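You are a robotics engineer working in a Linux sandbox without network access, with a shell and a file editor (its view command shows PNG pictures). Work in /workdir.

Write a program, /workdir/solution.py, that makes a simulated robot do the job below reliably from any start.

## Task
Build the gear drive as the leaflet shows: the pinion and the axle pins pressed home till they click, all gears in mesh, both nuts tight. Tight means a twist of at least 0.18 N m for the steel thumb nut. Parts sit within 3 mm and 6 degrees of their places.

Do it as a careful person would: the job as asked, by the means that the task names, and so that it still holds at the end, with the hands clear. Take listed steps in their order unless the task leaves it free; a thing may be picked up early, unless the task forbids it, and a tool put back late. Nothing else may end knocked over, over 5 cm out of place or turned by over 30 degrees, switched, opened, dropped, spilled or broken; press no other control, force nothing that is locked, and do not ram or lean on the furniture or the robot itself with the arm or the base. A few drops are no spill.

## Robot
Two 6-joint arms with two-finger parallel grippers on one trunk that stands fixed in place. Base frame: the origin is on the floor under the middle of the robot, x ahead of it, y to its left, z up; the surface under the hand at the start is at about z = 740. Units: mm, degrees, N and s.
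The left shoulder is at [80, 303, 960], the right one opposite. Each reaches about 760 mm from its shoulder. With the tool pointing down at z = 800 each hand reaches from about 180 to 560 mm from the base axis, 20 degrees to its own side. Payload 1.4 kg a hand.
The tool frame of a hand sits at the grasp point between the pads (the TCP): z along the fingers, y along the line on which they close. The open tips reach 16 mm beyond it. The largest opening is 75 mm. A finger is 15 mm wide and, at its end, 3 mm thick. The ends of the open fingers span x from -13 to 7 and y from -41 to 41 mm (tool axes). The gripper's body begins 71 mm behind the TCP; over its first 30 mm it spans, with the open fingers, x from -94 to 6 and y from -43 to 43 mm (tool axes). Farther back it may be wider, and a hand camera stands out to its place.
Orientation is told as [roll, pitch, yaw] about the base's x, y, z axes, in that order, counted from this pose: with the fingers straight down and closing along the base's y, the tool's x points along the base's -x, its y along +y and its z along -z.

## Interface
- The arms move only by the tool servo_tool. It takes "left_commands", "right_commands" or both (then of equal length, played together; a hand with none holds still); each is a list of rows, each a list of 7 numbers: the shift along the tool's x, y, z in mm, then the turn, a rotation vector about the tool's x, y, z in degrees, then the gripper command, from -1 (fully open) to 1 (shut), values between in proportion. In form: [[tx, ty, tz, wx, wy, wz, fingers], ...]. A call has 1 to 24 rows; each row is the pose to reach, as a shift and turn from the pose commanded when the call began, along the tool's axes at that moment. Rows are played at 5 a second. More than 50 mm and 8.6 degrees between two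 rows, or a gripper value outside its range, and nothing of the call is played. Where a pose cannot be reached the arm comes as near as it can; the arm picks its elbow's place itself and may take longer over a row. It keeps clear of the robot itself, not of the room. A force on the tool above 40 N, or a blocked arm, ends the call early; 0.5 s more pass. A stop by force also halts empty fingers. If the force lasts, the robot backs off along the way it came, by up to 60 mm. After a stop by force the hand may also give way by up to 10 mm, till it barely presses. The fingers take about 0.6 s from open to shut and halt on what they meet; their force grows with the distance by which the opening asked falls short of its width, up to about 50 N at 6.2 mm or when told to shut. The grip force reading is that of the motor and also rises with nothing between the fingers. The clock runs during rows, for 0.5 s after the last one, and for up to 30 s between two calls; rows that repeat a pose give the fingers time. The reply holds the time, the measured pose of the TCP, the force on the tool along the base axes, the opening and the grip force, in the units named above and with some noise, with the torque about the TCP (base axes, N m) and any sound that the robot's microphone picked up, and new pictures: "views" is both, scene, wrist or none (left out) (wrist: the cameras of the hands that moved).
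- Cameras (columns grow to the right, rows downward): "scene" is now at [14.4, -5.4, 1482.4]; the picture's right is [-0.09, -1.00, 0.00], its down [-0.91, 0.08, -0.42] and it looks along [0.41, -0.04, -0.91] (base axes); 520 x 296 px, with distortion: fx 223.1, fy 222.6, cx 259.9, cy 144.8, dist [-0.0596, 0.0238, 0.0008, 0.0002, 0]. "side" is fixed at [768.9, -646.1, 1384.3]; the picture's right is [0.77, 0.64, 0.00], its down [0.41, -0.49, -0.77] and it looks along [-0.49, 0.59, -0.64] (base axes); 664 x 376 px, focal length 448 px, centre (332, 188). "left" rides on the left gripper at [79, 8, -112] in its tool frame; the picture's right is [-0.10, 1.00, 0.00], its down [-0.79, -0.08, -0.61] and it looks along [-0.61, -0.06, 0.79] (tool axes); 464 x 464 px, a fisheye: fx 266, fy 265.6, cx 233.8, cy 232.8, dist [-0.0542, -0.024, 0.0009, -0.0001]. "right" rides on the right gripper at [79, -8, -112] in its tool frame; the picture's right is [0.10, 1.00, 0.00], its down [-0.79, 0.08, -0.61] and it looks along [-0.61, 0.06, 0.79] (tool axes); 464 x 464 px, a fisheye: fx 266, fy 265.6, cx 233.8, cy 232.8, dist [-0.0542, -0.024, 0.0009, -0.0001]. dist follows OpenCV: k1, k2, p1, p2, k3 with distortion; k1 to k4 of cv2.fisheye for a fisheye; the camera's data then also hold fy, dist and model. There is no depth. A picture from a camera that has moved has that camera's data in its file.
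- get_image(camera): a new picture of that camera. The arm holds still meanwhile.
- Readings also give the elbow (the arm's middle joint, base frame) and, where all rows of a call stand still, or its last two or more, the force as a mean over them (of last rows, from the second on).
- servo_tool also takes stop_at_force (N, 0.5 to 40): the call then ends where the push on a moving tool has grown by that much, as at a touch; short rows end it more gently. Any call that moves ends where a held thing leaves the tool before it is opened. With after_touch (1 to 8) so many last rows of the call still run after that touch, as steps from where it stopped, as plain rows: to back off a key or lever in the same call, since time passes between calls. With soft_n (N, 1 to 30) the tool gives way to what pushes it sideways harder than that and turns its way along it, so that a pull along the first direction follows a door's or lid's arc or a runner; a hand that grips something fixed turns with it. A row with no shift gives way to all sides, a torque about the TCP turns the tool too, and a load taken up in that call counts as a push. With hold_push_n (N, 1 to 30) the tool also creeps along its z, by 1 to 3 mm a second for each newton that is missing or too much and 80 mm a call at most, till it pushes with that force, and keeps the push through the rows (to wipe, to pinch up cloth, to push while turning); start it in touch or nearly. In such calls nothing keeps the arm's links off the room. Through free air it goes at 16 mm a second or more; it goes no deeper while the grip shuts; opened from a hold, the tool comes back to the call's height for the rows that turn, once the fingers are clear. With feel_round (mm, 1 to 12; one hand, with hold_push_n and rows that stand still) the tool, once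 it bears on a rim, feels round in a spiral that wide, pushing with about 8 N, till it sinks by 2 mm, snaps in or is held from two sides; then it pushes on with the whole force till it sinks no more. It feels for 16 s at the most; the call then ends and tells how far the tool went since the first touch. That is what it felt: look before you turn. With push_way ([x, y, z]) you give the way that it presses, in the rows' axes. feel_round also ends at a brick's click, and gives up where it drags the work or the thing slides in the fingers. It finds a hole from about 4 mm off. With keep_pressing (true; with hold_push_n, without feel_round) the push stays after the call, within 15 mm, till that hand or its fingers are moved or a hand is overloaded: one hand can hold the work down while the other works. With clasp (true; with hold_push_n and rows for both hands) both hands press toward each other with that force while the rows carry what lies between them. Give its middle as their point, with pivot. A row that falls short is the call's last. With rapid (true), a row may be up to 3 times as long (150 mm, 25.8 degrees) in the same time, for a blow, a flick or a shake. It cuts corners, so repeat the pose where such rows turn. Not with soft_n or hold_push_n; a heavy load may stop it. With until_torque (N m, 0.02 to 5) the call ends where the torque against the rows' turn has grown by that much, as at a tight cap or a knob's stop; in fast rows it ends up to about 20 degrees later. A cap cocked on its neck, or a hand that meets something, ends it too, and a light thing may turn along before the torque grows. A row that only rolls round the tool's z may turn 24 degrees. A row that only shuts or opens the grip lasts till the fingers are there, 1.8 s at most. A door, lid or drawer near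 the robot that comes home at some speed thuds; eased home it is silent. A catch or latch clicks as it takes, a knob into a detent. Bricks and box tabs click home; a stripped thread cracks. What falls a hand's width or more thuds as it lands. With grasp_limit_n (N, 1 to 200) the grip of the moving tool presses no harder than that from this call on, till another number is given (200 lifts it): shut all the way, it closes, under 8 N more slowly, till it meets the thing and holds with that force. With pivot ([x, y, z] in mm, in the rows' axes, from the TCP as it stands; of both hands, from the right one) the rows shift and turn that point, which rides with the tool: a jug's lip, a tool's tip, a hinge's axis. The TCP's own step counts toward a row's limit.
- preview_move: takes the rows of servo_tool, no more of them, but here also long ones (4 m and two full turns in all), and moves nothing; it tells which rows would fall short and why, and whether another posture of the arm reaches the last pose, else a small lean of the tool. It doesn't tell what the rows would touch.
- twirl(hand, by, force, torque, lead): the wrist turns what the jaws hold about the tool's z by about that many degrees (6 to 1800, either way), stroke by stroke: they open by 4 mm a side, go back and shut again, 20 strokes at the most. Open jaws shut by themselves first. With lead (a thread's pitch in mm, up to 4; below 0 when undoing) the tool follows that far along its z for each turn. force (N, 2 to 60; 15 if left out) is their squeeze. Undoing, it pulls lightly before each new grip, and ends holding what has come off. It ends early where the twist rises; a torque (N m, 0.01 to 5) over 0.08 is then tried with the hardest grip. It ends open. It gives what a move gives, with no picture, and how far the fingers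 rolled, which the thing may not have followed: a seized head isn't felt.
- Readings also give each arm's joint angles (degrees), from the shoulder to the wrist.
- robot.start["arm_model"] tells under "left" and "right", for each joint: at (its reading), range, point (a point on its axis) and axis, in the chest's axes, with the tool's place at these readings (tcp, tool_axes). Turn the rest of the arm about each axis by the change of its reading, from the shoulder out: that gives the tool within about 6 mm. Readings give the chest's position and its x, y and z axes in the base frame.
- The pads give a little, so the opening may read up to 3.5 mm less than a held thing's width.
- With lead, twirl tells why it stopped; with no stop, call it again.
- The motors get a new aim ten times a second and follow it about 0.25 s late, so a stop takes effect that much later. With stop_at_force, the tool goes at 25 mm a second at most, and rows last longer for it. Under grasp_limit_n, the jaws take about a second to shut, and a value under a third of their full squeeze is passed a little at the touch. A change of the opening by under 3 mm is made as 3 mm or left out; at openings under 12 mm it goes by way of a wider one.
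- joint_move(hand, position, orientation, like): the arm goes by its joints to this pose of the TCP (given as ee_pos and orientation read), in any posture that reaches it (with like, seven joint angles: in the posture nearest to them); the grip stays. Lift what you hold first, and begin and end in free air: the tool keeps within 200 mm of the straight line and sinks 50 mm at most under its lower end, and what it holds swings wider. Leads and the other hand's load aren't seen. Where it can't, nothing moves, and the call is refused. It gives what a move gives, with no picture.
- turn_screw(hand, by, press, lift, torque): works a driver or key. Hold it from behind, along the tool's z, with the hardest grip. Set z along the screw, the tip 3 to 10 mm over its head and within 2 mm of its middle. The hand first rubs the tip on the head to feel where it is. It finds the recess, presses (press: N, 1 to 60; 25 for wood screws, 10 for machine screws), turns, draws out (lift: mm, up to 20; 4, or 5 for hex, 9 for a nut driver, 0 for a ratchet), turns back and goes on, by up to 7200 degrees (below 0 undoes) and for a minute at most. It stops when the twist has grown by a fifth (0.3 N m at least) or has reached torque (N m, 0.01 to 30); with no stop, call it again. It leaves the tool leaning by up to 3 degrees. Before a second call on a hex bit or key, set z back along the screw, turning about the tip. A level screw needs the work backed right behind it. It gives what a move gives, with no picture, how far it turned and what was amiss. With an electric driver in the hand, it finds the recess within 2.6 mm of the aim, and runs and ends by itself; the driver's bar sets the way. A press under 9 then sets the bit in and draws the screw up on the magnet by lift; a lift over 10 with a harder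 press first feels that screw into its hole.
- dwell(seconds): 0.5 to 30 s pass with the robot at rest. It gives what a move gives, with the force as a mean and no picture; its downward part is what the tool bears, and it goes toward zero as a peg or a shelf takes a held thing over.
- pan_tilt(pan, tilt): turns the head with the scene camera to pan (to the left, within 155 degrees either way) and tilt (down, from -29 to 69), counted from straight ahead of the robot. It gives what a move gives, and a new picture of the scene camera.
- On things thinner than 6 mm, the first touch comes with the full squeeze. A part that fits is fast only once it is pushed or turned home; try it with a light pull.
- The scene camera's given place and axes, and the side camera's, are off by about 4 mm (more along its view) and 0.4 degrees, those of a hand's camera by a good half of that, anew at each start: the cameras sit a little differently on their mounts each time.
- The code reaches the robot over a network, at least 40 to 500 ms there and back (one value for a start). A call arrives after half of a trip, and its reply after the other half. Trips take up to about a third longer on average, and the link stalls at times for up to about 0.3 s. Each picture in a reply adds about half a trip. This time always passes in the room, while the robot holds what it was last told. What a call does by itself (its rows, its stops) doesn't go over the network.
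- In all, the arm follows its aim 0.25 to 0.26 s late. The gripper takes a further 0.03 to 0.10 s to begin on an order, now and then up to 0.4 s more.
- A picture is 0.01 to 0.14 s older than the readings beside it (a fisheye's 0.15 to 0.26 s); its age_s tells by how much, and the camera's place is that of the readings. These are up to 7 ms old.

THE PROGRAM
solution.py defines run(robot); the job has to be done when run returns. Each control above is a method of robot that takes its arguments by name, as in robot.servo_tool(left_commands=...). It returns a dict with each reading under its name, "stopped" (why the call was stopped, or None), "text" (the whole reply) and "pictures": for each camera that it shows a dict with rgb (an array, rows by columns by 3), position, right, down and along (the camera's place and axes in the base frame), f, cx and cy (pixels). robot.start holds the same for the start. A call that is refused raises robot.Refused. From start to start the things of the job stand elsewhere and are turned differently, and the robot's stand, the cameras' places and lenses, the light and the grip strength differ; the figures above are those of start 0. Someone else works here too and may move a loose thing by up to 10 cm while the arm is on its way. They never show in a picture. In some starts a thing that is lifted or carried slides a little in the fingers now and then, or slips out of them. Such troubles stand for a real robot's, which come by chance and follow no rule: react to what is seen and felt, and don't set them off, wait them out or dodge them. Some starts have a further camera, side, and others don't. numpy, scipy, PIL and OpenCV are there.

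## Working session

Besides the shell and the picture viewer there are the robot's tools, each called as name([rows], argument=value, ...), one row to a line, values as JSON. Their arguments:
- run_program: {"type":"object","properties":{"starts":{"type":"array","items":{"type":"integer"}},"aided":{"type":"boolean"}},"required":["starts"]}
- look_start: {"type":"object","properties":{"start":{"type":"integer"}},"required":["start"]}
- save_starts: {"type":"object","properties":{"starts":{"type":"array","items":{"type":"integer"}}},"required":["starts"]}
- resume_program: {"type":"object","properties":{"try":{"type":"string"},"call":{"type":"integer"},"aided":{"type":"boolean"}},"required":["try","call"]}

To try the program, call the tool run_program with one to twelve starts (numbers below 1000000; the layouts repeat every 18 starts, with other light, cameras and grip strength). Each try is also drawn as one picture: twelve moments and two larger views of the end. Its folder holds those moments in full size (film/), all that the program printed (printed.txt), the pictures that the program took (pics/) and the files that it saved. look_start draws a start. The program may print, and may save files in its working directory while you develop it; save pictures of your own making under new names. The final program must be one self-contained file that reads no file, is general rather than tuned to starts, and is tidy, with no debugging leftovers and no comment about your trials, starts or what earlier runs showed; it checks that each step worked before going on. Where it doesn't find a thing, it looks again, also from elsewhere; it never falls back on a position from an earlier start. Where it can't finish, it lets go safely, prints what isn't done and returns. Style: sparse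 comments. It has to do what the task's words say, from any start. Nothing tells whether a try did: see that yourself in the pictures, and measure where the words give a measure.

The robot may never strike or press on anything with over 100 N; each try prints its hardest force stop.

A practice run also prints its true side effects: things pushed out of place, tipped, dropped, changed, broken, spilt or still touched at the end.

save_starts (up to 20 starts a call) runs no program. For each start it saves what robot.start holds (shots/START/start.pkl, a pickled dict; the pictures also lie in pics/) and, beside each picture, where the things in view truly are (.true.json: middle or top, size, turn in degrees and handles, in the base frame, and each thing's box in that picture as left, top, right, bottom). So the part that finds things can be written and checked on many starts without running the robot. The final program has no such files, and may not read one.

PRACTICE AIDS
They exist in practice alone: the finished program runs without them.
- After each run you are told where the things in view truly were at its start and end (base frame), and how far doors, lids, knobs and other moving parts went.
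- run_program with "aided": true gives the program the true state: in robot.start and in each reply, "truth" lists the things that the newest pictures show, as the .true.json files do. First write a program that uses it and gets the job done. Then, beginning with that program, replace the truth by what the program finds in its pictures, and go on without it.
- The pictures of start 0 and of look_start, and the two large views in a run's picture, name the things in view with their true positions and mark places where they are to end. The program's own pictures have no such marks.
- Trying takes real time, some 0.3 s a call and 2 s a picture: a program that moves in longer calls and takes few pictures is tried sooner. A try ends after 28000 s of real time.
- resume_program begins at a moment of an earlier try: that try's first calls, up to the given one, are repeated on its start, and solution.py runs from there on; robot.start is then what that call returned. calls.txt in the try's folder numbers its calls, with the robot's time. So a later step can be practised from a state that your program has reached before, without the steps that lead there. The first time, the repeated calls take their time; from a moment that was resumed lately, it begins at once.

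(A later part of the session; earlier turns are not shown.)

```bash
cd /workdir && cat src/d_shapes.py src/e_chain.py
```

```text
# ---------------------------------------------------------------- the things

DECK = 11.6
SOCKET_TOP = 25.5
SOCKETS = (-0.28, -36.88, -73.48)
RING = 50.25
RING_TOP = 19.7
SHAFT = -14.0
STUDS = (-114.05, 114.25)
STUD_TOP = 93.6
THREAD_TOP = 85.0
THREAD_PITCH = 1.25
MAT = grid(np.arange(-400, 401, 20), np.arange(-180, 191, 20), [0])
MAT = MAT[(abs(MAT[:, 0]) > 150) | (abs(MAT[:, 1]) > 65)]

# Log of red and of blue over green, less that of the mat.
TINTS = {LIGHT: (-0.125, 0.17), GREY: (-0.125, 0.17), DARK: (-0.11, 0.15, -0.4), RED: (0.42, 0.12),
         YELLOW: (0, -0.5), ORANGE: (0.32, -0.36), BLUE: (-0.31, 0.39), WOOD: (0.11, -0.17)}


@dataclass
class Grip:
    """Where a part is held: the fingertips stay above floor and first open by spare beyond its width.

    The pads' middle lies along the part's x axis by ahead, and past the part, as the camera looks, by beyond.
    """
    width: float
    floor: float
    spare: float = 10
    yaws: tuple = tuple(range(0, 360, 15))
    cost: float = 0
    ahead: float = 0
    beyond: float = 0

    def hand(self, yaw, tilt):
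        angle = np.radians(tilt)
        height = self.floor + 7 * (abs(np.cos(angle)) + abs(np.sin(angle)))
        middle = np.multiply.outer(height, UP) + (self.ahead, 0, 0) + self.beyond * radial(yaw)
        return hand_pose(middle, yaw, tilt) @ frame(-PAD)


class Shape:
    """What all things have: rest is the height at which they wait, feet the points that meet their mates."""
    keyed, teeth, rest = False, 0, 0
    feet = [(0, 0, 0)]


class Plate(Shape):
    name = 'base plate'
    cylinders = ([(x, 0, 8.8, DECK, SOCKET_TOP) for x in SOCKETS] + [(x, 0, 4, DECK, STUD_TOP) for x in STUDS])

    def edges(self, eye, coarse):
        rows = [arc((114.3, -28, DECK), 4.6, RED)]
        for s in (-1, 1):
            rows += [line((-118, 44.87 * s, DECK), (118, 44.87 * s, DECK), (0, s, 0), PALE, 3),
                     line((130 * s, -33, DECK), (130 * s, 33, DECK), (s, 0, 0), PALE, 3)]
        for k, corner in enumerate([(118, 33), (-118, 33), (-118, -33), (118, -33)]):
            rows.append(arc((*corner, DECK), 12, PALE, 90 * k, 90 * k + 90, 2.5))
        rims = [arc((x, 0, SOCKET_TOP - 0.1), 8.8, GREY, gap=1.5) for x in SOCKETS]
        rims += [arc((RING, 0, RING_TOP), radius, GREY, 52, 308, 2) for radius in (30.73, 25.3)]
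        rims[-1][:, 6:9] *= -1
        rims = np.vstack(rims)
        if coarse:
            rows.append(rims[~facing(rims, eye)])
        else:
            rows += [top_rim(rims, eye)] + [arc((x, 0, SOCKET_TOP - 0.1), 4.25, DARK, gap=1.5) for x in SOCKETS]
        edges = np.vstack(rows)
        return edges[~blocked(edges[:, :3], eye, self.cylinders)]


class Round(Shape):
    """A part that stands on its axis, as levels of (radius, foot, top, teeth).

    Its badge is a ring (inner radius, outer radius, heights) that shows its colour from above.
    """
    turns = np.arange(-90, 90, 0.5)

    def __init__(self, name, step, bore, levels, badge, *grips):
        self.name, self.step, self.bore, self.levels, self.badge = name, step, bore, levels, badge
        self.grips = [*grips, *(replace(grip, beyond=3.5, cost=grip.cost + 20) for grip in grips)]
        self.height = levels[-1][2]
        self.teeth = levels[0][3]
        self.cylinders = [(0, 0, radius, foot, top) for radius, foot, top, _ in levels]
        self.solid = [(0, 0, radius - 3.7 * (teeth > 0), foot, top) for radius, foot, top, teeth in levels]

    def edges(self, eye, coarse):
        rows, crease = [], ANY if norm(eye) < 180 and self is not PINION else LIGHT
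        for radius, foot, top, teeth in self.levels:
            if teeth == 10 and (coarse or norm(eye) > 220 if foot else coarse and norm(eye) < 180):
                continue
            if teeth and not coarse:
                rows.append(cog(teeth, radius, foot, top, eye, LIGHT if foot else self.step))
            else:
                rows.append(drum((0, 0), radius - 1.8 * (teeth > 0), foot, top, eye, self.step, crease))
        if self.bore:
            rows.append(arc((0, 0, self.height), self.bore, DARK, gap=0.8))
        edges = np.vstack(rows)
        edges = edges[~blocked(edges[:, :3], eye, self.solid)]
        if self is SLEEVE and not coarse:
            edges[(edges[:, 2] == self.height) & (edges[:, 5] == 0), 9:] = ANY
        before_itself = blocked(edges[:, :3], 2 * edges[:, :3] - eye, self.solid)
        edges[before_itself & (edges[:, 9:] == self.step).all(1), 9:] = ANY
        return edges[edges[:, 9:].any(1)] if coarse else edges

    def marks(self):
        """Points that tell its turn, each with the colour by which it stands out."""
        rows = [np.zeros((0, 6))]
        for radius, foot, top, teeth in self.levels:
            for k in range(2 * teeth):
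                colour = LIGHT if foot else np.add(LIGHT, self.step) / 2
                sign = (-1) ** (k + (teeth > 10))
                rows.append(np.r_[(radius - 1.6) * radial(k * 180 / teeth) + top * UP, sign * np.array(colour)])
        return np.vstack(rows)


class Nut(Round):
    """Its wall mirrors the room, so only its top shows."""

    def edges(self, eye, coarse):
        return np.vstack([arc((0, 0, self.height), self.levels[-1][0], GREY if coarse else ANY),
                          arc((0, 0, self.height), self.bore, ANY, gap=0.8)])


class Pin(Round):
    """A polished pin with a chamfered top, with or without the wooden holder in which it stands."""

    def edges(self, eye, coarse):
        radius, foot, top, _ = self.levels[-1]
        rows = [arc((0, 0, top), 2.85, GREY if coarse else ANY, gap=0.5)]
        if foot:
            holder = drum((0, 0), self.levels[0][0], 0, foot, eye, WOOD)
            rows += [holder[facing(holder, eye) <= (holder[:, 2] == foot)], arc((0, 0, foot), 4.3, -np.array(WOOD))]
        elif not coarse:
            rows.append(flanks((0, 0), radius, 2, top - 2, eye, ANY)[::2])
        edges = np.vstack(rows)
        return edges[(edges[:, 2] == top) | ~blocked(edges[:, :3], eye, self.solid)]


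class Motor(Shape):
    """Its x axis points to the terminal block."""
    name, step, keyed, height, badge = 'motor', RED, True, 36, (19, 25, 20.3)
    turns = np.arange(0, 360, 3)
    grips = [Grip(67.2, 4, 7.8, (0, 180)), Grip(5.7, 25, cost=60, ahead=SHAFT)]
    cylinders = [(0, 0, 24.5, 0, 20.3), (SHAFT, 0, 2.85, 20, 36), (0, 27.5, 6, 19.6, 20.5), (0, -27.5, 6, 19.6, 20.5)]
    cylinders += [(x, y, radius, 4, top) for x, radius, top in ((26, 7, 19.8), (34, 6.5, 19.2), (43, 4.5, 13))
                  for y in (-6, 6)]

    def edges(self, eye, coarse):
        rim = drum((0, 0), 24.57, 3, 20.3, eye, RED)
        side = abs(np.degrees(np.arctan2(rim[:, 1], rim[:, 0])))
        rows = [rim[(side > 36) & (abs(side - 90) > 22) & (rim[:, 2] > 3)], arc((0, 0, 20.7), 19.57, -np.array(RED)),
                line((40, -11.9, 19.26), (40, 11.9, 19.26), (1, 0, 0), LIGHT, 1.2)]
        for s in (-1, 1):
            rows += [line((24, 13.52 * s, 19.9), (30, 13.52 * s, 19.9), (0, s, 0), LIGHT, 1.2),
                     line((31, 11.9 * s, 19.26), (40, 11.9 * s, 19.26), (0, s, 0), LIGHT, 1.2),
                     outline(s * np.array([(8, 24), (4.3, 33.6), (-4.3, 33.6), (-8, 24)]), 20.6, ANY, 1.5)]
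        if not coarse:
            rows += [arc((SHAFT, 0, 36), 2.85, LIGHT), arc((SHAFT, 0, 22.4), 5.27, TEAL)]
        edges = np.vstack(rows)
        return edges[~blocked(edges[:, :3], eye, self.cylinders[:2])]

    def marks(self):
        block = [(x, y, 19.5, *np.add(LIGHT, GREY)) for x in (28, 33, 38) for y in (-8, 0, 8)]
        return np.array(block + [(SHAFT + x, y, 22.4, *TEAL) for x, y, _ in 4 * radial(np.arange(0, 360, 45))])


class Bar(Shape):
    """Its x axis points to the red dot."""
    name, step, keyed, height = 'bridge bar', GREY, True, 6
    turns = np.array([0, 180])
    feet = [(x, 0, 0) for x in STUDS]
    cylinders = [(x, 0, 11.3, 0, 6) for x in np.linspace(-117, 117, 24)]

    def __init__(self, rest):
        self.rest, self.grips = rest, [Grip(22.4, max(-8, 2.2 - rest), 12, (0, 180))]

    def edges(self, eye, coarse):
        corners = [(128.3, -11.25), (128.3, 11.25), (-128.3, 11.25), (-128.3, -11.25), (128.3, -11.25)]
        rows = [outline(corners, 6, GREY if coarse else ANY, 2.5), arc((92.2, 0, 6), 4.7, RED)]
        return np.vstack(rows + [arc((x, 0, 6), 4.27, ANY) for x in STUDS + SOCKETS])

    def marks(self):
        return np.array([(92.2 + x, y, 6, *RED) for x, y, _ in 2.5 * radial(np.arange(0, 360, 45))])


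MOTOR = Motor()
BAR = Bar(12.2)
PINION = Round('pinion', LIGHT, 0, [(11.5, 0, 10.8, 10), (6.9, 10.8, 19, 0)], (0, 9, 14), Grip(13.8, 11.8, 7))
PIN = Pin('axle pin', GREY, 0, [(4, 0, 69, 0)], (0, 3, 69), Grip(8, 46))
STOOD_PIN = Pin('axle pin', WOOD, 0, [(11.17, 0, 13, 0), (4, 13, 69, 0)], (5, 11, 13), Grip(8, 46))
HOLDER = Round('pin holder', WOOD, 4.3, [(11.17, 0, 13, 0)], (5, 11, 13))
SPACERS = [Round(f'{colour} spacer', step, 4.27, [(6.95, 0, height, 0)], (0, 7, height - 3),
                 Grip(13.9, max(2.4, height - 18)), Grip(13.9, height - 7, 7, cost=15))
           for colour, step, height in (('yellow', YELLOW, 12), ('orange', ORANGE, 20), ('blue', BLUE, 28))]
GEARS = [Round(f'{colour} gear', step, 4, [(27.4, 0, 5.8, 26), (11.2, 5.8, 15, 10), (6.9, 15, height, 0)],
               (8, 26, 6), Grip(13.8, floor, 7))
         for colour, step, height, floor in (('yellow', YELLOW, 32, 17.5), ('orange', ORANGE, 24, 15.8))]
GEARS.append(Round('blue gear', BLUE, 3.95, [(27.25, 0, 6, 26), (15.72, 15.3, 16, 0)], (8, 26, 6), Grip(31.4, 7.2)))
SLEEVE = Round('sleeve', DARK, 4.55, [(7.7, 0, 59, 0)], (0, 7.7, 3, 30, 57), Grip(15.4, 35), Grip(15.4, 14, cost=15))
NUT = Nut('thumb nut', GREY, 4.1, [(8, 0, 4.6, 0), (13.66, 4.6, 11.5, 0)], (5, 13.5, 12), Grip(27, 3))
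STAND = Round('wooden ring', WOOD, 0, [(17, 0, 13, 0)], (9, 15, 10))
PARTS = [MOTOR, BAR, *GEARS, *SPACERS, NUT, PINION, STOOD_PIN, SLEEVE, PIN, Bar(0)]
KIT = {shape.name: 1 for shape in PARTS} | {NUT.name: 2, PIN.name: 3, SLEEVE.name: 2}


# ---------------------------------------------------------------- kinematics

# Spread of what the motors do not know: the plate's pose, each joint's offset and
# its sag under load, the hand's seat, and each joint's play.
ERRORS = np.array([9, 9, 9, 0.8, 0.8, 1] + [0.8, 0.8, 0.8, 2.5, 2.5, 2.5] + [0.01, 0.05, 0.15, 0.3, 0.3, 0.01]
                  + [1.2, 1.2, 2, 0.3, 0.3, 0.01] + [0.07] * 6)
SAG = slice(12, 18)
PLAY = slice(24, 30)
LINK_WEIGHTS = np.array([0, 12, 9, 4.5, 4, 5]) / 1000


class Chain:
    """The six joints of an arm, and what has been learnt of their errors."""

    def __init__(self, model, chest):
        self.turning = [i for i, (low, high) in enumerate(model['range']) if high > low]
        self.zero, self.limits, points, axes = (np.array(model[key], float)[self.turning]
                                                for key in ('at', 'range', 'point', 'axis'))
        self.points, self.axes = points + chest, unit(axes)
        hand_turn = Rotation.from_matrix(np.array(model['tool_axes']).T).as_rotvec(degrees=True)
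        self.hand = frame(np.array(model['tcp']) + chest, hand_turn)
        self.screws = np.zeros((6, 4, 4))
        self.screws[:, :3, :3] = np.cross(self.axes[:, None], np.eye(3)).swapaxes(1, 2)
        self.screws[:, :3, 3] = np.cross(self.points, self.axes)
        self.squares = self.screws @ self.screws
        self.stand = self.base = np.eye(4)
        self.errors = np.zeros(len(ERRORS))
        self.errors[SAG] = 0, 0.06, 0, 0.5, 0.4, 0
        self.cov = np.diag(ERRORS ** 2)
        self.last_seen = self.zero

    def links(self, joints):
        """The hand's pose as the motors read it, with each joint's point and axis."""
        angles = np.radians(joints - self.zero)[..., None, None]
        poses = np.eye(4) + np.sin(angles) * self.screws + (1 - np.cos(angles)) * self.squares
        for i in range(1, 6):
            poses[..., i, :, :] = poses[..., i - 1, :, :] @ poses[..., i, :, :]
        turns = poses[..., :3, :3]
        return (poses[..., 5, :, :] @ self.hand,
                (turns @ self.points[..., None])[..., 0] + poses[..., :3, 3],
                (turns @ self.axes[..., None])[..., 0])

    def read(self, joints):
        return self.links(joints)[0]

    def loads(self, joints):
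        """The torque of the arm's own weight about each joint, in N m."""
        hand, points, axes = self.links(joints)
        middles = (points + np.concatenate([points[..., 1:, :], hand[..., None, :3, 3]], -2)) / 2
        beyond = np.triu(np.ones((6, 6))) * LINK_WEIGHTS
        moments = beyond @ middles - beyond.sum(1)[:, None] * points
        return (np.cross(UP, moments) * axes).sum(-1)

    def pose(self, joints, errors=None):
        """The hand's true pose over the plate."""
        errors = self.errors if errors is None else errors
        true = joints + errors[..., 6:12] + errors[..., SAG] * self.loads(joints) + errors[..., PLAY]
        return twist(errors[..., :6]) @ self.stand @ self.read(true) @ twist(errors[..., 18:24])

    def jacobian(self, joints, true=True):
        """Shift (mm) and turn (degrees) of the hand for a degree of each joint."""
        hand, points, axes = self.links(joints)
        shifts = np.radians(np.cross(axes, hand[..., None, :3, 3] - points))
        turn = self.stand[:3, :3] if true else np.eye(3)
        return np.concatenate([shifts @ turn.T, axes @ turn.T], -1).swapaxes(-1, -2)

    def solve(self, goal, joints, true=True):
        """Joints that bring the hand to goal, and whether they do."""
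        batch, goal = goal.shape[:-2], goal.reshape(-1, 4, 4)
        joints = np.broadcast_to(joints, batch + (6,)).reshape(-1, 6).astype(float)
        weights = np.array([1, 1, 1, 4, 4, 4.0])
        low, high = self.limits.T
        misses, going = np.full(len(goal), np.inf), np.arange(len(goal))
        for turn in range(25):
            if not len(going):
                break
            pose = self.pose(joints[going]) if true else self.read(joints[going])
            miss = untwist(goal[going] @ inverse(pose))
            miss[:, :3] = goal[going, :3, 3] - pose[:, :3, 3]
            miss *= weights
            gaining = (norm(miss) > 0.02) & ((norm(miss) < 0.9 * misses[going]) | (turn < 5))
            misses[going] = norm(miss)
            going, miss = going[gaining], miss[gaining]
            slopes = self.jacobian(joints[going], true) * weights[:, None]
            across = slopes.swapaxes(-1, -2)
            step = np.linalg.solve(across @ slopes + 0.01 * np.eye(6), across @ miss[..., None])[..., 0]
            step *= np.minimum(1, 20 / (abs(step).max(-1, keepdims=True) + 1e-9))
            joints[going] = np.clip(joints[going] + step, np.maximum(low, [-180, -180, 15, -180, -180, -180]), high)
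        return joints.reshape(batch + (6,)), misses.reshape(batch) < 0.2

    def reach(self, goal):
        """Like solve from any posture, and with room left in every joint."""
        local = inverse(self.stand) @ goal
        way = local[..., :2, 3] - self.points[0, :2]
        azimuth = np.degrees(np.arctan2(way[..., 1], way[..., 0]))
        roll = wrapped(azimuth - hand_yaw(local))
        mirror = self.axes[0, 2]
        seed = np.stack(np.broadcast_arrays(mirror * azimuth, 30, 95, 30, 90, mirror * np.clip(roll, -110, 110)), -1)
        joints, solved = self.solve(goal, seed)
        return joints, solved & self.roomy(joints)

    def roomy(self, joints):
        low, high = self.limits.T
        return ((joints > low + 6) & (joints < high - 6)).all(-1) & (abs(joints[..., 2] - 93) < 60)

    def loosen(self, joints):
        """Forgets the play of the joints that have moved since the last look; the plate may have shifted, too."""
        kept = np.ones(len(ERRORS))
        kept[PLAY] = 0.95 * np.exp(-abs(joints - self.last_seen) / 15)
        self.errors = self.errors * kept
        self.cov = self.cov * np.outer(kept, kept) + np.diag((1 - kept ** 2) * ERRORS ** 2)
        self.cov[[0, 1, 5], [0, 1, 5]] += np.array([0.15, 0.15, 0.04]) ** 2
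        self.last_seen = joints

    def doubt(self, joints, mount):
        """How the errors move the camera, and the covariance of its pose."""
        nudges = np.vstack([np.zeros(len(ERRORS)), 1e-3 * np.eye(len(ERRORS))])
        cameras = self.pose(joints, self.errors + nudges) @ mount
        slopes = untwist(inverse(cameras[0]) @ cameras[1:]).T / 1e-3
        return slopes, slopes @ self.cov @ slopes.T + np.diag([0.1] * 3 + [0.03] * 3) ** 2

    def learn(self, joints, mount, shift, cov):
        """Takes in where a picture shows the camera to be."""
        slopes, before = self.doubt(joints, mount)
        gain = self.cov @ slopes.T @ np.linalg.inv(before)
        self.errors = self.errors + gain @ shift
        self.cov = self.cov - gain @ (before - cov) @ gain.T
```

```bash
cd /workdir && cat src/f_arm.py src/g_room.py src/h_find.py
```

```text
# ---------------------------------------------------------------- moving an arm

RUN_UP = np.array([0.7, 1.0, 1.0, 1.3, 1.3, 1.3])
STIFFNESS = np.radians([80, 80, 80, 15, 10, 10])
FRICTION_PER_LOAD = np.array([0, 0.1, 0, 0, 0, 0])
WIND_UP = np.array([0.09, 0.06, 0.02, 0.10, 0.16, 0.17])


class Arm:
    """Moves a hand by its joints, allowing for their friction."""

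    def __init__(self, robot, side):
        self.robot, self.side = robot, side
        self.chain = Chain(robot.start['arm_model'][side], np.array(robot.start['chest position']))
        self.heard = ''
        self.take(robot.start)
        self.grip = -1.0
        self.lags = np.array([[-0.55, -0.55, -0.55, -0.7, -0.85, -0.7], [0.55, 0.4, 0.5, 0.9, 0.85, 0.7]])
        self.mount = inverse(self.chain.read(self.joints)) @ View(robot.start['pictures'][side]).pose
        self.mount_cov = np.diag([1.5, 1.5, 2.5, 0.2, 0.2, 0.2]) ** 2
        self.held = None
        self.mishaps = []

    @property
    def pose(self):
        return self.chain.pose(self.joints)

    def take(self, reply, aim=None):
        """Reads a reply. The links trail the motors by a part of what the motors trail their aim."""
        def value(name):
            return np.array(reply[f'{self.side}_{name}'], float)

        turn = Rotation.from_euler('xyz', value('orientation'), degrees=True).as_rotvec(degrees=True)
        reading = frame(value('ee_pos'), turn) @ FINGERS_DOWN
        self.motors = self.chain.solve(reading, value('joint angles')[self.chain.turning], true=False)[0]
        self.aim = self.motors if aim is None else np.array(aim, float)
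        self.joints = self.motors - WIND_UP * (self.aim - self.motors)
        self.joints[0] -= 0.14 * np.tanh((self.aim - self.motors)[0] / 0.2)
        self.opening = float(value('opening'))
        force = value('mean force' if f'{self.side}_mean force' in reply else 'ft_force')
        self.force = self.chain.stand[:3, :3] @ force
        self.torque = self.chain.stand[:3, :3] @ value('torque')
        self.reply = reply
        self.heard += str(reply.get('heard', ''))

    def jump(self, joints):
        """A move by the joints, after which the commanded pose is known again."""
        pose = self.chain.read(joints)
        like = np.zeros(7)
        like[self.chain.turning] = joints
        angles = Rotation.from_matrix((pose @ FINGERS_DOWN)[:3, :3]).as_euler('xyz', degrees=True)
        with suppress(self.robot.Refused):
            self.take(self.robot.joint_move(hand=self.side, position=pose[:3, 3].tolist(),
                                            orientation=angles.tolist(), like=like.tolist()), joints)

    def play(self, commands, opening=None, hold=2, look=False, **options):
        """Commands these joints, a row each; long steps are divided."""
        if opening is not None:
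            self.grip = float(np.clip(1 - opening / 37.5, -1, 1))
        low, high = self.chain.limits.T
        path = [self.aim]
        for goal in np.clip(np.reshape(commands, (-1, 6)), low + 0.5, high - 0.5):
            step = untwist(inverse(self.chain.read(path[-1])) @ self.chain.read(goal))
            count = int(max(norm(step[:3]) / 42, norm(step[3:]) / 7.5, abs(goal - path[-1]).max() / 9)) + 1
            path += list(np.linspace(path[-1], goal, count + 1)[1:])
        path = path[1:] + [path[-1]] * hold
        end = self.chain.pose(path[-1])
        for part in np.array_split(path, -(-len(path) // 24)):
            path = path[len(part):]
            rows = untwist(inverse(self.chain.read(self.aim)) @ self.chain.read(part))
            if look and not path:
                options['views'] = 'wrist'
            commands = {f'{self.side}_commands': np.c_[rows, np.full(len(rows), self.grip)].tolist()}
            self.take(self.robot.servo_tool(**commands, **options), part[-1])
            remarks = [key for key in self.reply if 'out of reach' in key]
            if self.reply['stopped'] or remarks:
                why = self.reply['stopped'] or remarks[0]
                self.mishaps.append(end)
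                self.take(self.reply)
                self.jump(self.motors)
                raise Trouble(f'the {self.side} arm was stopped: {why}')

    def lag(self, joints, ways):
        """How far the aims must lead the joints to keep them moving these ways."""
        return (np.where(ways > 0, self.lags[1], self.lags[0])
                + ways * FRICTION_PER_LOAD * abs(self.chain.loads(joints)))

    def follow(self, path, learn=False, **options):
        """Leads each joint along the path by its lag; a joint that is to rest is led by less."""
        path = np.reshape(path, (-1, 6))
        steps = np.diff(np.vstack([self.joints, path]), axis=0)
        idle = abs(path - self.joints).max(0) < 0.2
        ways, commands = np.where(self.aim > self.joints, 1, -1), []
        for joints, step in zip(path, steps):
            ways = np.where(idle | (abs(step) < 0.01), ways, np.sign(step))
            lag = self.lag(joints, ways)
            commands.append(np.where(idle, self.joints + 0.55 * lag, joints + lag))
        self.play(commands, **options)
        if learn:
            for i in np.flatnonzero(~idle):
                self.lags[int(ways[i] > 0), i] += 0.5 * np.clip(path[-1, i] - self.joints[i], -0.5, 0.5)

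    def rest(self, **options):
        self.follow([self.joints], **options)

    def straight(self, goal, pace):
        """Joints along a straight line to a pose, slower toward its end."""
        start = self.pose
        shift = goal[:3, 3] - start[:3, 3]
        turn = untwist(goal @ inverse(start))[3:]
        length = max(norm(shift), 4 * norm(turn), 1)
        left = [0.0]
        while left[-1] < length:
            left.append(left[-1] + min(pace, 1.2 + 0.3 * left[-1]))
        shares = 1 - np.array(left[-2::-1]) / left[-1]
        poses = frame(turn=np.outer(shares, turn)) @ start
        poses[:, :3, 3] = start[:3, 3] + np.outer(shares, shift)
        path, solved = self.chain.solve(poses, self.joints)
        if not solved.all():
            raise Trouble(f'the {self.side} arm cannot follow a straight line there')
        return path

    def glide(self, goal, pace=8, **options):
        self.follow(self.straight(goal, pace), **options)

    def sinking(self, joints):
        """How the joints turn while the hand sinks by a millimetre."""
        return np.linalg.solve(self.chain.jacobian(joints), [0, 0, -1, 0, 0, 0])

    def run_up(self, joints):
        """A short, slow path to these joints that loads them the way a descent will."""
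        sink = self.sinking(joints)
        ways = np.where(abs(sink) > 0.015, np.sign(sink), np.where(self.aim > self.joints, 1, -1))
        back = ways * np.maximum(RUN_UP, 8 * abs(sink))
        return joints - np.outer([1, *np.linspace(1, 0, 8)], back)

    def joints_for(self, goal):
        joints, solved = self.chain.solve(goal, self.joints)
        if not solved:
            raise Trouble(f'the {self.side} arm does not reach there')
        return joints

    def miss(self, goal):
        """How far the held part's foot, or else the pads, are from where they should be."""
        points = moved(self.held.pose, self.held.shape.feet) if self.held else [PAD]
        misses = moved(goal, points) - moved(self.pose, points)
        return misses[norm(misses[:, :2]).argmax()]

    def settle(self, goal, tolerance, **options):
        """Runs up to a pose till the hand is within tolerance of it sideways."""
        for attempt in range(4):
            self.follow(self.run_up(self.joints_for(goal)), learn=True, hold=1, **options)
            if norm(self.miss(goal)[:2]) < tolerance * (1 + attempt / 3):
                break

    def press(self, goal, force):
        """Aims each joint beyond the pose by as much as a push straight down takes of it."""
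        joints = self.joints_for(goal)
        jacobian = self.chain.jacobian(joints)
        push = -force * UP
        torques = (push @ np.degrees(jacobian[:3]) + np.cross(goal[:3, :3] @ PAD, push) @ jacobian[3:]) / 1000
        lead = self.lag(joints, np.sign(torques)) * np.minimum(1, abs(torques) / 0.3)
        self.play(np.linspace(self.aim, joints + lead + torques / STIFFNESS * (1 + WIND_UP), 5)[1:], hold=3)

    def misgiving(self, poses):
        """How like each pose is to those in which something has gone wrong."""
        likeness = np.zeros(len(poses))
        for pose in self.mishaps:
            turn = norm(untwist(inverse(pose) @ poses)[:, 3:])
            likeness += np.exp(-(norm(poses[:, :2, 3] - pose[:2, 3]) / 70) ** 2 - (turn / 20) ** 2)
        return likeness

    def view(self):
        """The hand camera's picture of the last call, or a new one."""
        if self.side not in self.reply.get('pictures', {}):
            self.rest(look=True, hold=1)
        view = View(self.reply['pictures'][self.side])
        self.chain.loosen(self.joints)
        view.pose, view.mount, view.opening = self.pose @ self.mount, self.mount, self.opening
        view.on_robot = inverse(self.chain.base) @ view.pose
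        if self.held:
            view.held = [(self.held.pose, self.held.shape.cylinders)]
        view.balance(MAT)
        return view

    def fit_mount(self, view):
        """Finds the camera's place on the hand from the open fingers."""
        view.mount = None
        found = fit(view, lambda eye, coarse: finger_edges(self.opening),
                    lambda values: inverse(self.mount @ twist(values)), self.mount_cov, reach=8)
        if found.share > 0.5:
            self.mount, self.mount_cov = self.mount @ twist(found.values), found.cov
        view.pose, view.mount = self.pose @ self.mount, self.mount
        return found.share > 0.5


# ---------------------------------------------------------------- keeping clear

def box_points(low, high, gap):
    axes = [np.linspace(a, b, int(np.ceil((b - a) / gap)) + 1) for a, b in zip(low, high)]
    points = grid(*axes)
    return points[((points == low) | (points == high)).any(1)]


@cache
def hand_points(opening):
    """Points on the fingers, the gripper's body, the camera and the wrist."""
    points = [box_points((-94, -43, -101), (6, 43, -71), 15), box_points((70, -20, -136), (101, 20, -105), 11),
              box_points((-80, -36, -240), (-8, 36, -120), 36), box_points((0, -10, -126), (70, 10, -116), 20)]
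    for depth in np.r_[0:40:5, 40:88:8]:
        inner, outer = opening / 2, opening / 2 + finger_thickness(depth)
        ring = box_points((finger_back(depth), inner, 0), (7, outer, 0), 5 + depth / 12)
        ring = ring[(ring[:, 0] == 7) | (ring[:, 1] == inner) | (ring[:, 1] == outer)] + (16 - depth) * UP
        points += [ring, ring * (1, -1, 1)]
    return np.vstack(points)


def box_gap(points, low, high):
    outside = np.maximum(low - points, points - high)
    return norm(np.maximum(outside, 0)) + np.minimum(outside.max(-1), 0)


def cylinder_gap(points, cylinders):
    x, y, radius, foot, top = np.asarray(cylinders, float).T
    side = np.hypot(points[..., :1] - x, points[..., 1:2] - y) - radius
    end = np.maximum(foot - points[..., 2:], points[..., 2:] - top)
    return (np.hypot(np.maximum(side, 0), np.maximum(end, 0)) + np.minimum(np.maximum(side, end), 0)).min(-1)


def room_gap(points, robot):
    """Room between points and the plate, the leaflet, the robot's plinth and its arms' feet."""
    x, y, z = np.moveaxis(points, -1, 0)
    leaflet = np.maximum(0.86 * (245 - y) + 0.51 * z, abs(x) - 215)
    in_robot = moved(inverse(robot), points)
    return np.minimum.reduce([box_gap(points, (-142, -57, -5), (142, 57, DECK)), leaflet - 10,
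                              box_gap(in_robot, *PLINTH),
                              cylinder_gap(in_robot, [(60, side, 70, 857, 1020) for side in (-300, 300)])])


def extent(shape):
    x, y, radius, _, top = np.asarray(shape.cylinders, float).T
    return np.hypot(np.hypot(x, y) + radius, top).max()


def surface(shape):
    return np.vstack([(x, y, z) + radius * radial(np.arange(0, 360, 30))
                      for x, y, radius, foot, top in shape.cylinders for z in (foot, top)])


# ---------------------------------------------------------------- finding things

def find_plate(view, table):
    """The plate's pose in the robot's frame, from a picture of the head's camera."""
    pace = 4.0
    xs, ys = np.arange(60, 800, pace), np.arange(-500, 500, pace)
    points = moved(inverse(view.pose), grid(xs, ys, [table + DECK])).reshape(len(xs), len(ys), 3)
    top = sample(view.blurred(0.7), view.pixels(points))
    top /= np.median(top, (0, 1)) / MAT_COLOUR
    best = (0, None)
    for yaw in range(0, 360, 4):
        cells = grid(np.arange(-42, 43) * pace, np.arange(-42, 43) * pace, [0])
        x, y, _ = moved(spin(-yaw), cells).T
        model = np.where(((abs(x) < 130) & (abs(y) < 45))[:, None], (225, 195, 135), MAT_COLOUR)
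        grey = (abs(np.hypot(x - RING, y) - 28) < 3.5) & (x < RING + 20)
        model[grey | (np.hypot(x[:, None] - SOCKETS, y[:, None]).min(1) < 9)] = 120
        mask = ((abs(x) < 160) & (abs(y) < 80)).reshape(85, 85)
        model = (model.reshape(85, 85, 3) - model[mask.ravel()].mean(0)) * mask[..., None]
        match = cv2.matchTemplate(top, model.astype(np.float32), cv2.TM_CCORR)
        inside = mask.astype(np.float32)
        sums = np.dstack([cv2.matchTemplate(top[..., k], inside, cv2.TM_CCORR) for k in range(3)])
        spread = cv2.matchTemplate((top ** 2).sum(2), inside, cv2.TM_CCORR) - (sums ** 2).sum(2) / mask.sum()
        _, score, _, (j, i) = cv2.minMaxLoc(match / np.sqrt(np.maximum(spread, 1e5) * (model ** 2).sum()))
        if score > best[0]:
            best = (score, frame((xs[i + 42], ys[j + 42], table), yaw * UP))
    score, rough = best
    if score < 0.55:
        return None
    found = fit(view, Plate().edges, lambda values: inverse(view.pose) @ rough @ twist(values),
                np.diag([8, 8, 15, 0.05, 0.05, 3]) ** 2, reach=4)
    return rough @ twist(found.values) if found.share > 0.4 else None


CELL = 2.0
CELLS = np.arange(-470, 471, CELL), np.arange(-240, 241, CELL)


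def from_above(views, tint, height):
    """A map of how well the pictures show this tint at this height, and of where they show anything."""
    total = weight = np.float32(1e-12)
    for view in views:
        points = np.float32(moved(inverse(view.pose), grid(*CELLS, [height])))
        pixels = np.clip(view.pixels(points), 0, view.size - 1)
        nearness = sample(view.clear, pixels) * (100 / norm(points)) ** 4
        total, weight = total + nearness * sample(view.likeness(tint), pixels), weight + nearness
    seen = weight > 1e-4
    return [np.float32(image).reshape(len(CELLS[0]), -1) for image in (seen * total / weight, seen)]


def contrast(like, seen, inside, outside):
    """The mean likeness under one mask less that under another, at every place."""
    means = []
    for mask in (inside, outside):
        sums = [cv2.filter2D(image, -1, np.float32(mask / mask.sum())) for image in (like, seen)]
        means.append(sums[0] / np.maximum(sums[1], 0.75))
    return means[0] - means[1]


def candidates(shape, views):
    """Poses on the mat at which the colours suggest this shape, each with its score."""
    reach = 70 if isinstance(shape, Bar) else int(shape.badge[1] / CELL) + 5
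    cells = CELL * grid(*2 * [np.arange(-reach, reach + 1)], [0]).reshape(2 * reach + 1, -1, 3)
    if isinstance(shape, Bar):
        maps, yaws = from_above(views, TINTS[shape.step], shape.rest + shape.height), np.arange(0, 180, 4)
        beyond = [(abs(moved(spin(-yaw), cells)) - (128, 11, 99)).max(-1) for yaw in yaws]
        scores = np.array([contrast(*maps, out < 0, (out > 2) & (out < 10)) for out in beyond])
    else:
        inner, outer, *heights = shape.badge
        yaws, radii = [0], norm(cells)
        masks = (radii >= inner) & (radii <= outer), abs(radii - outer - 6) <= 2.5
        scores = np.mean([[contrast(*from_above(views, TINTS[shape.step], z), *masks)] for z in heights], 0)
    best = scores.max(0)
    peaks = np.argwhere((best == cv2.dilate(best, np.ones((9, 9)))) & (best > 0.15))
    found = [(best[i, j], frame((CELLS[0][i], CELLS[1][j], shape.rest), yaws[scores[:, i, j].argmax()] * UP))
             for i, j in peaks]
    return sorted(found, key=lambda pair: -pair[0])


def best_turn(view, shape, pose):
    """The turn about its axis at which the part's marks stand out most; pose is in the camera's frame."""
    marks, turns = shape.marks(), shape.turns
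    points = moved(pose @ spin(turns), marks[:, :3])
    seen = sample(view.clear, view.pixels(points))
    if shape.teeth:
        local = moved(spin(turns), marks[:, :3]).reshape(-1, 3)
        seen *= ~blocked(local, inverse(pose)[:3, 3], shape.solid).reshape(seen.shape)
    colours = np.log(sample(view.blurred(0.7), view.pixels(points)) + 8)
    score = 0
    for level in np.unique(marks[:, 2]) if shape.teeth else [marks[:, 2]]:
        weight = (seen * (marks[:, 2] == level))[..., None]
        mean = (weight * colours).sum((0, 1)) / (weight.sum() + 1e-6)
        score = score + (weight * (colours - mean) * marks[:, 3:]).sum((1, 2))
    return turns[np.argmax(score)]


def measure(view, shape, model, pose, spread, pivot=np.eye(4), fresh=False, scan=()):
    """Fits a part that is expected at pose in the camera's frame, give or take spread about its pivot.

    The fit is also started from each shift in scan.
    """
    def place(values):
        return pose @ pivot @ twist(values) @ inverse(pivot)

    def refine(start, reach):
        turn = spin(best_turn(view, shape, place(start)) if shape.teeth or fresh and shape.keyed else 0)
        found = fit(view, model, lambda values: place(values) @ turn, cov, start, reach)
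        return place(found.values) @ turn, found

    cov = np.diag(spread) ** 2
    if shape.teeth:
        tries = [refine(fit(view, lambda eye, coarse: model(eye, True), place, cov).values, 2.5)]
    else:
        tries = [refine(np.zeros(6), None)]
    if len(scan):
        tries += [refine(np.r_[shift, 0, 0, 0], 2) for shift in scan]
    elif tries[0][1].share < 0.62 and not fresh:
        wide = 0.7 * np.diag(spread)[np.array(spread) * (1, 1, 1, 0, 0, 0) > 0.9]
        tries += [refine(start, 2.5) for start in np.vstack([np.zeros(6), wide, -wide])]
    return max(tries, key=lambda pair: pair[1].score / (30 + norm(pair[1].values[:3])) if len(scan) else pair[1].hits.sum())
```

```bash
cd /workdir && cat src/i_bench.py
```

```text
# ---------------------------------------------------------------- the workplace

HOME = np.array([-35, -8, 104, 76, 90, 0.0])
SURE, CERTAIN = 0.45, 0.52


@dataclass(eq=False)
class Thing:
    shape: object
    pose: np.ndarray
    fixed: bool = False
    lost: bool = False

    def gap(self, points):
        return cylinder_gap(moved(inverse(self.pose), points.reshape(-1, 3)), self.shape.cylinders).reshape(points.shape[:-1])


class Bench:
    """Both arms and what is known of the things before them."""

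    def __init__(self, robot):
        self.robot = robot
        self.arms = [Arm(robot, 'left'), Arm(robot, 'right')]
        self.plate = Thing(Plate(), np.eye(4), True)
        self.things = []
        self.wanted = dict(KIT)
        self.random = np.random.default_rng(0)

    def gap(self, arm, poses, opening, without=(), load=None):
        """The least room round the hand in each of these poses, the mat aside."""
        points = hand_points(round(opening))
        if load:
            points = np.vstack([points, moved(load.pose, surface(load.shape))])
        points = moved(np.reshape(poses, (-1, 4, 4)), points)
        gaps = room_gap(points, arm.chain.base)
        for thing in [self.plate] + self.things:
            if thing not in without:
                near = (norm(points - thing.pose[:3, 3]) < extent(thing.shape) + 25)
                gaps[near] = np.minimum(gaps[near], thing.gap(points[near]))
        return gaps.min(1, initial=25)

    def lowest(self, arm, poses, opening=None):
        points = hand_points(round(arm.opening if opening is None else opening))
        if arm.held:
            points = np.vstack([points, moved(arm.held.pose, surface(arm.held.shape))])
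        return moved(poses, points)[..., 2].min(-1)

    def above(self, arm, pose, height):
        """A pose this much higher; beside the plinth it is also farther from that."""
        beside = moved(inverse(arm.chain.base), pose[:3, 3])[0] < PLINTH[1, 0] + 40
        aside = np.multiply.outer(beside * np.minimum(0.75 * height, 27), arm.chain.stand[:3, 0])
        return frame(aside) @ raised(pose, height)

    def way_up(self, arm, joints, floor):
        """Joints that lift the hand and its load above floor, straight up as far as that goes."""
        path, pose = [joints], arm.chain.pose(joints)
        heights = np.arange(20, floor - self.lowest(arm, pose) + 20, 20)
        if len(heights):
            for higher, solved in zip(*arm.chain.solve(self.above(arm, pose, heights), joints)):
                if not (solved and higher[2] > 28):
                    break
                path.append(higher)
        while self.lowest(arm, arm.chain.pose(path[-1])) < floor - 1 and len(path) < 30:
            path.append(np.minimum(path[-1] + (0, -3, 0, 3, 0, 0), arm.chain.limits[:, 1] - 3))
        return path

    def travel(self, arm, goal, settle=False, **options):
        """Moves to these joints over everything that stands in the way."""
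        ending = arm.run_up(goal) if settle else [goal]
        opening = max(arm.opening, options.get('opening') or 0)
        for floor in (80, 115, 160, 210):
            up, down = self.way_up(arm, arm.joints, floor), self.way_up(arm, ending[0], floor)
            count = int(abs(down[-1] - up[-1]).max() / 1.5) + 2
            across = arm.chain.pose(np.linspace(up[-1], down[-1], count))
            if min(self.gap(arm, across, opening, load=arm.held).min(), self.lowest(arm, across).min()) > 16:
                break
        else:
            raise Trouble(f'there is no free way for the {arm.side} arm')
        shares = (1 - np.cos(np.linspace(0, np.pi, count // 4 + 2)[1:, None])) / 2
        arm.follow(up[1:] + list(up[-1] + shares * (down[-1] - up[-1])) + down[-2::-1] + list(ending[1:]),
                   learn=settle, **options)

    def park(self, arm):
        if abs(arm.joints - HOME).max() > 5:
            self.travel(arm, HOME, hold=0)
            arm.jump(HOME)

    def use(self, arm):
        for other in self.arms:
            if other is not arm:
                self.park(other)

    def unhidden(self, thing, edges, eye):
        """The edges of a thing that no other thing hides."""
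        for other in [self.plate] + self.things:
            if other is not thing and not other.lost:
                to_other = inverse(other.pose) @ thing.pose
                wider = np.array(other.shape.cylinders, float) + (0, 0, 1, 0, 0.5)
                edges = edges[~blocked(moved(to_other, edges[:, :3]), moved(to_other, eye), wider)]
        return edges

    def sight_plate(self, arm, view):
        """Corrects the arm's model by where the picture shows the plate."""
        cov = arm.chain.doubt(arm.joints, arm.mount)[1]
        vague = np.trace(cov[:3, :3]) > 30
        for attempt in range(8 if vague else 1):
            start = self.random.multivariate_normal(np.zeros(6), cov) if attempt else None
            found = fit(view, lambda eye, coarse: self.unhidden(self.plate, Plate().edges(eye, coarse), eye),
                        lambda values: inverse(view.pose @ twist(values)), cov, start)
            if found.share > 0.65 and found.hits.sum() > (120 if vague else 40):
                arm.chain.learn(arm.joints, arm.mount, found.values, found.cov)
                view.pose = arm.pose @ arm.mount
                return True
        return False

    def showing(self, view, thing):
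        """The share of a thing's edges that a picture can show."""
        pose = inverse(view.pose) @ thing.pose
        edges = thing.shape.edges(inverse(pose)[:3, 3], True)
        free = self.unhidden(thing, edges, inverse(pose)[:3, 3])
        return view.shows(moved(pose, free[:, :3])).sum() / len(edges)

    def sight(self, view, thing, spread, fresh=False):
        """Where the picture shows a standing thing, and how well it fits there."""
        pose, found = measure(view, thing.shape,
                              lambda eye, coarse: self.unhidden(thing, thing.shape.edges(eye, coarse), eye),
                              inverse(view.pose) @ thing.pose, spread, fresh=fresh)
        return view.pose @ pose, found

    def confirm(self, views, thing, fresh=False):
        """Checks a loose thing in its best picture and corrects its pose. Gives the share of edges found."""
        ranks = [(self.showing(view, thing), norm(view.pose[:3, 3] - thing.pose[:3, 3]), view) for view in views]
        showing, distance, view = max(ranks, key=lambda rank: rank[0] ** 2 / rank[1])
        if showing < 0.55 or distance > 480:
            return None
        pose, found = max((self.sight(view, thing, (3, 3, 0.7, 0.2, 0.2, 3), anew)
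                           for anew in {fresh, fresh or thing.shape.keyed}), key=lambda pair: pair[1].hits.sum())
        if found.share > SURE:
            thing.pose = frame((*pose[:2, 3], thing.pose[2, 3]), heading(pose) * UP)
        return found.share

    def update(self, views, near=np.inf):
        """Checks the loose things in these pictures, and searches them for what is missing."""
        for thing in self.things:
            if not thing.fixed and min(norm(view.pose[:3, 3] - thing.pose[:3, 3]) for view in views) < near:
                share = self.confirm(views, thing)
                thing.lost = thing.lost if share is None else share < (CERTAIN if thing.lost else SURE)
        for shape in PARTS:
            count = self.wanted[shape.name]
            missing = count - len(self.loose(shape))
            if missing <= 0:
                continue
            finds = []
            for score, pose in [pair for pair in candidates(shape, views) if self.vacant(pair[1][:3, 3])][:missing + 3]:
                thing = Thing(shape, pose)
                share = self.confirm(views, thing, fresh=True) or 0
                if share > CERTAIN and score * share > 0.22:
                    finds.append((score * share, thing))
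            for _, thing in sorted(finds, key=lambda pair: -pair[0]):
                if len(self.loose(shape)) < count and self.vacant(thing.pose[:3, 3]):
                    lost = [other for other in self.things if other.shape.name == shape.name and other.lost]
                    if lost:
                        self.things.remove(min(lost, key=lambda other: norm(other.pose[:3, 3] - thing.pose[:3, 3])))
                    self.things.append(thing)

    def loose(self, shape):
        return [thing for thing in self.things if thing.shape.name == shape.name and not (thing.fixed or thing.lost)]

    def vacant(self, place):
        column = np.array([(*place[:2], z) for z in (3, 14)])
        return ((abs(place[0]) > 133 or abs(place[1]) > 48)
                and all(thing.lost or thing.gap(column).min() > 3 for thing in self.things))

    def viewpoints(self, arm, spots, tilts, height):
        """Joints from which the hand's camera sees one of these spots."""
        options = grid(range(len(spots)), np.arange(0, 360, 20), tilts)
        poses = hand_pose((0, 0, height), options[:, 1], options[:, 2])
        eyes, ways = moved(poses, arm.mount[None, :3, 3])[:, 0], poses[:, :3, :3] @ (-0.26, 0, 0.97)
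        seen = eyes - ways * eyes[:, 2:] / ways[:, 2:]
        shifts = np.c_[np.array(spots, float)[options[:, 0].astype(int), :2] - seen[:, :2], np.zeros(len(seen))]
        poses = frame(shifts) @ poses
        joints, good = arm.chain.reach(poses)
        good &= ~behind_plinth(*(moved(inverse(arm.chain.base), points + shifts) for points in (seen, eyes)))
        good &= arm.misgiving(poses) < 0.7
        good[good] = (self.gap(arm, poses[good], 75) > 20) & (self.lowest(arm, poses[good], 75) > height - 45)
        return joints[good], options[good]

    def find_stand(self):
        for arm in self.arms:
            arm.jump(HOME)
        for pan, tilt in ((0, 60), (15, 55), (-15, 55), (0, 45), (0, 68)):
            plate = find_plate(View(self.robot.pan_tilt(pan=pan, tilt=tilt)['pictures']['scene']), 745)
            if plate is not None:
                for arm in self.arms:
                    arm.chain.stand = arm.chain.base = inverse(plate)
                return
        raise Trouble('the base plate is not to be seen')

    def calibrate(self, arm):
        """Looks at the plate from the postures in which the arm's model is least sure."""
        self.use(arm)
        seen = 0
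        for attempt in range(12):
            if seen < 2:
                joints, options = self.viewpoints(arm, [(0, 0)], (10, 25), 170)
                order = np.argsort(abs(wrapped(options[:, 1] - 90)) + abs(joints[:, 5]) / 2 + options[:, 2])
                goal = joints[order[attempt % len(order)]]
            else:
                joints, _ = self.viewpoints(arm, [(-50, 0), (50, 0)], (-15, 0, 20, 40), 135)
                goal = max(joints, key=lambda q: np.linalg.slogdet(arm.chain.doubt(q, arm.mount)[1])[1])
            self.travel(arm, goal, hold=4, look=True, opening=75)
            view = arm.view()
            if attempt < 3:
                arm.fit_mount(view)
            seen += self.sight_plate(arm, view)
            if seen == 8:
                return
        if seen < 4:
            raise Trouble(f'the {arm.side} camera does not find the plate')
```

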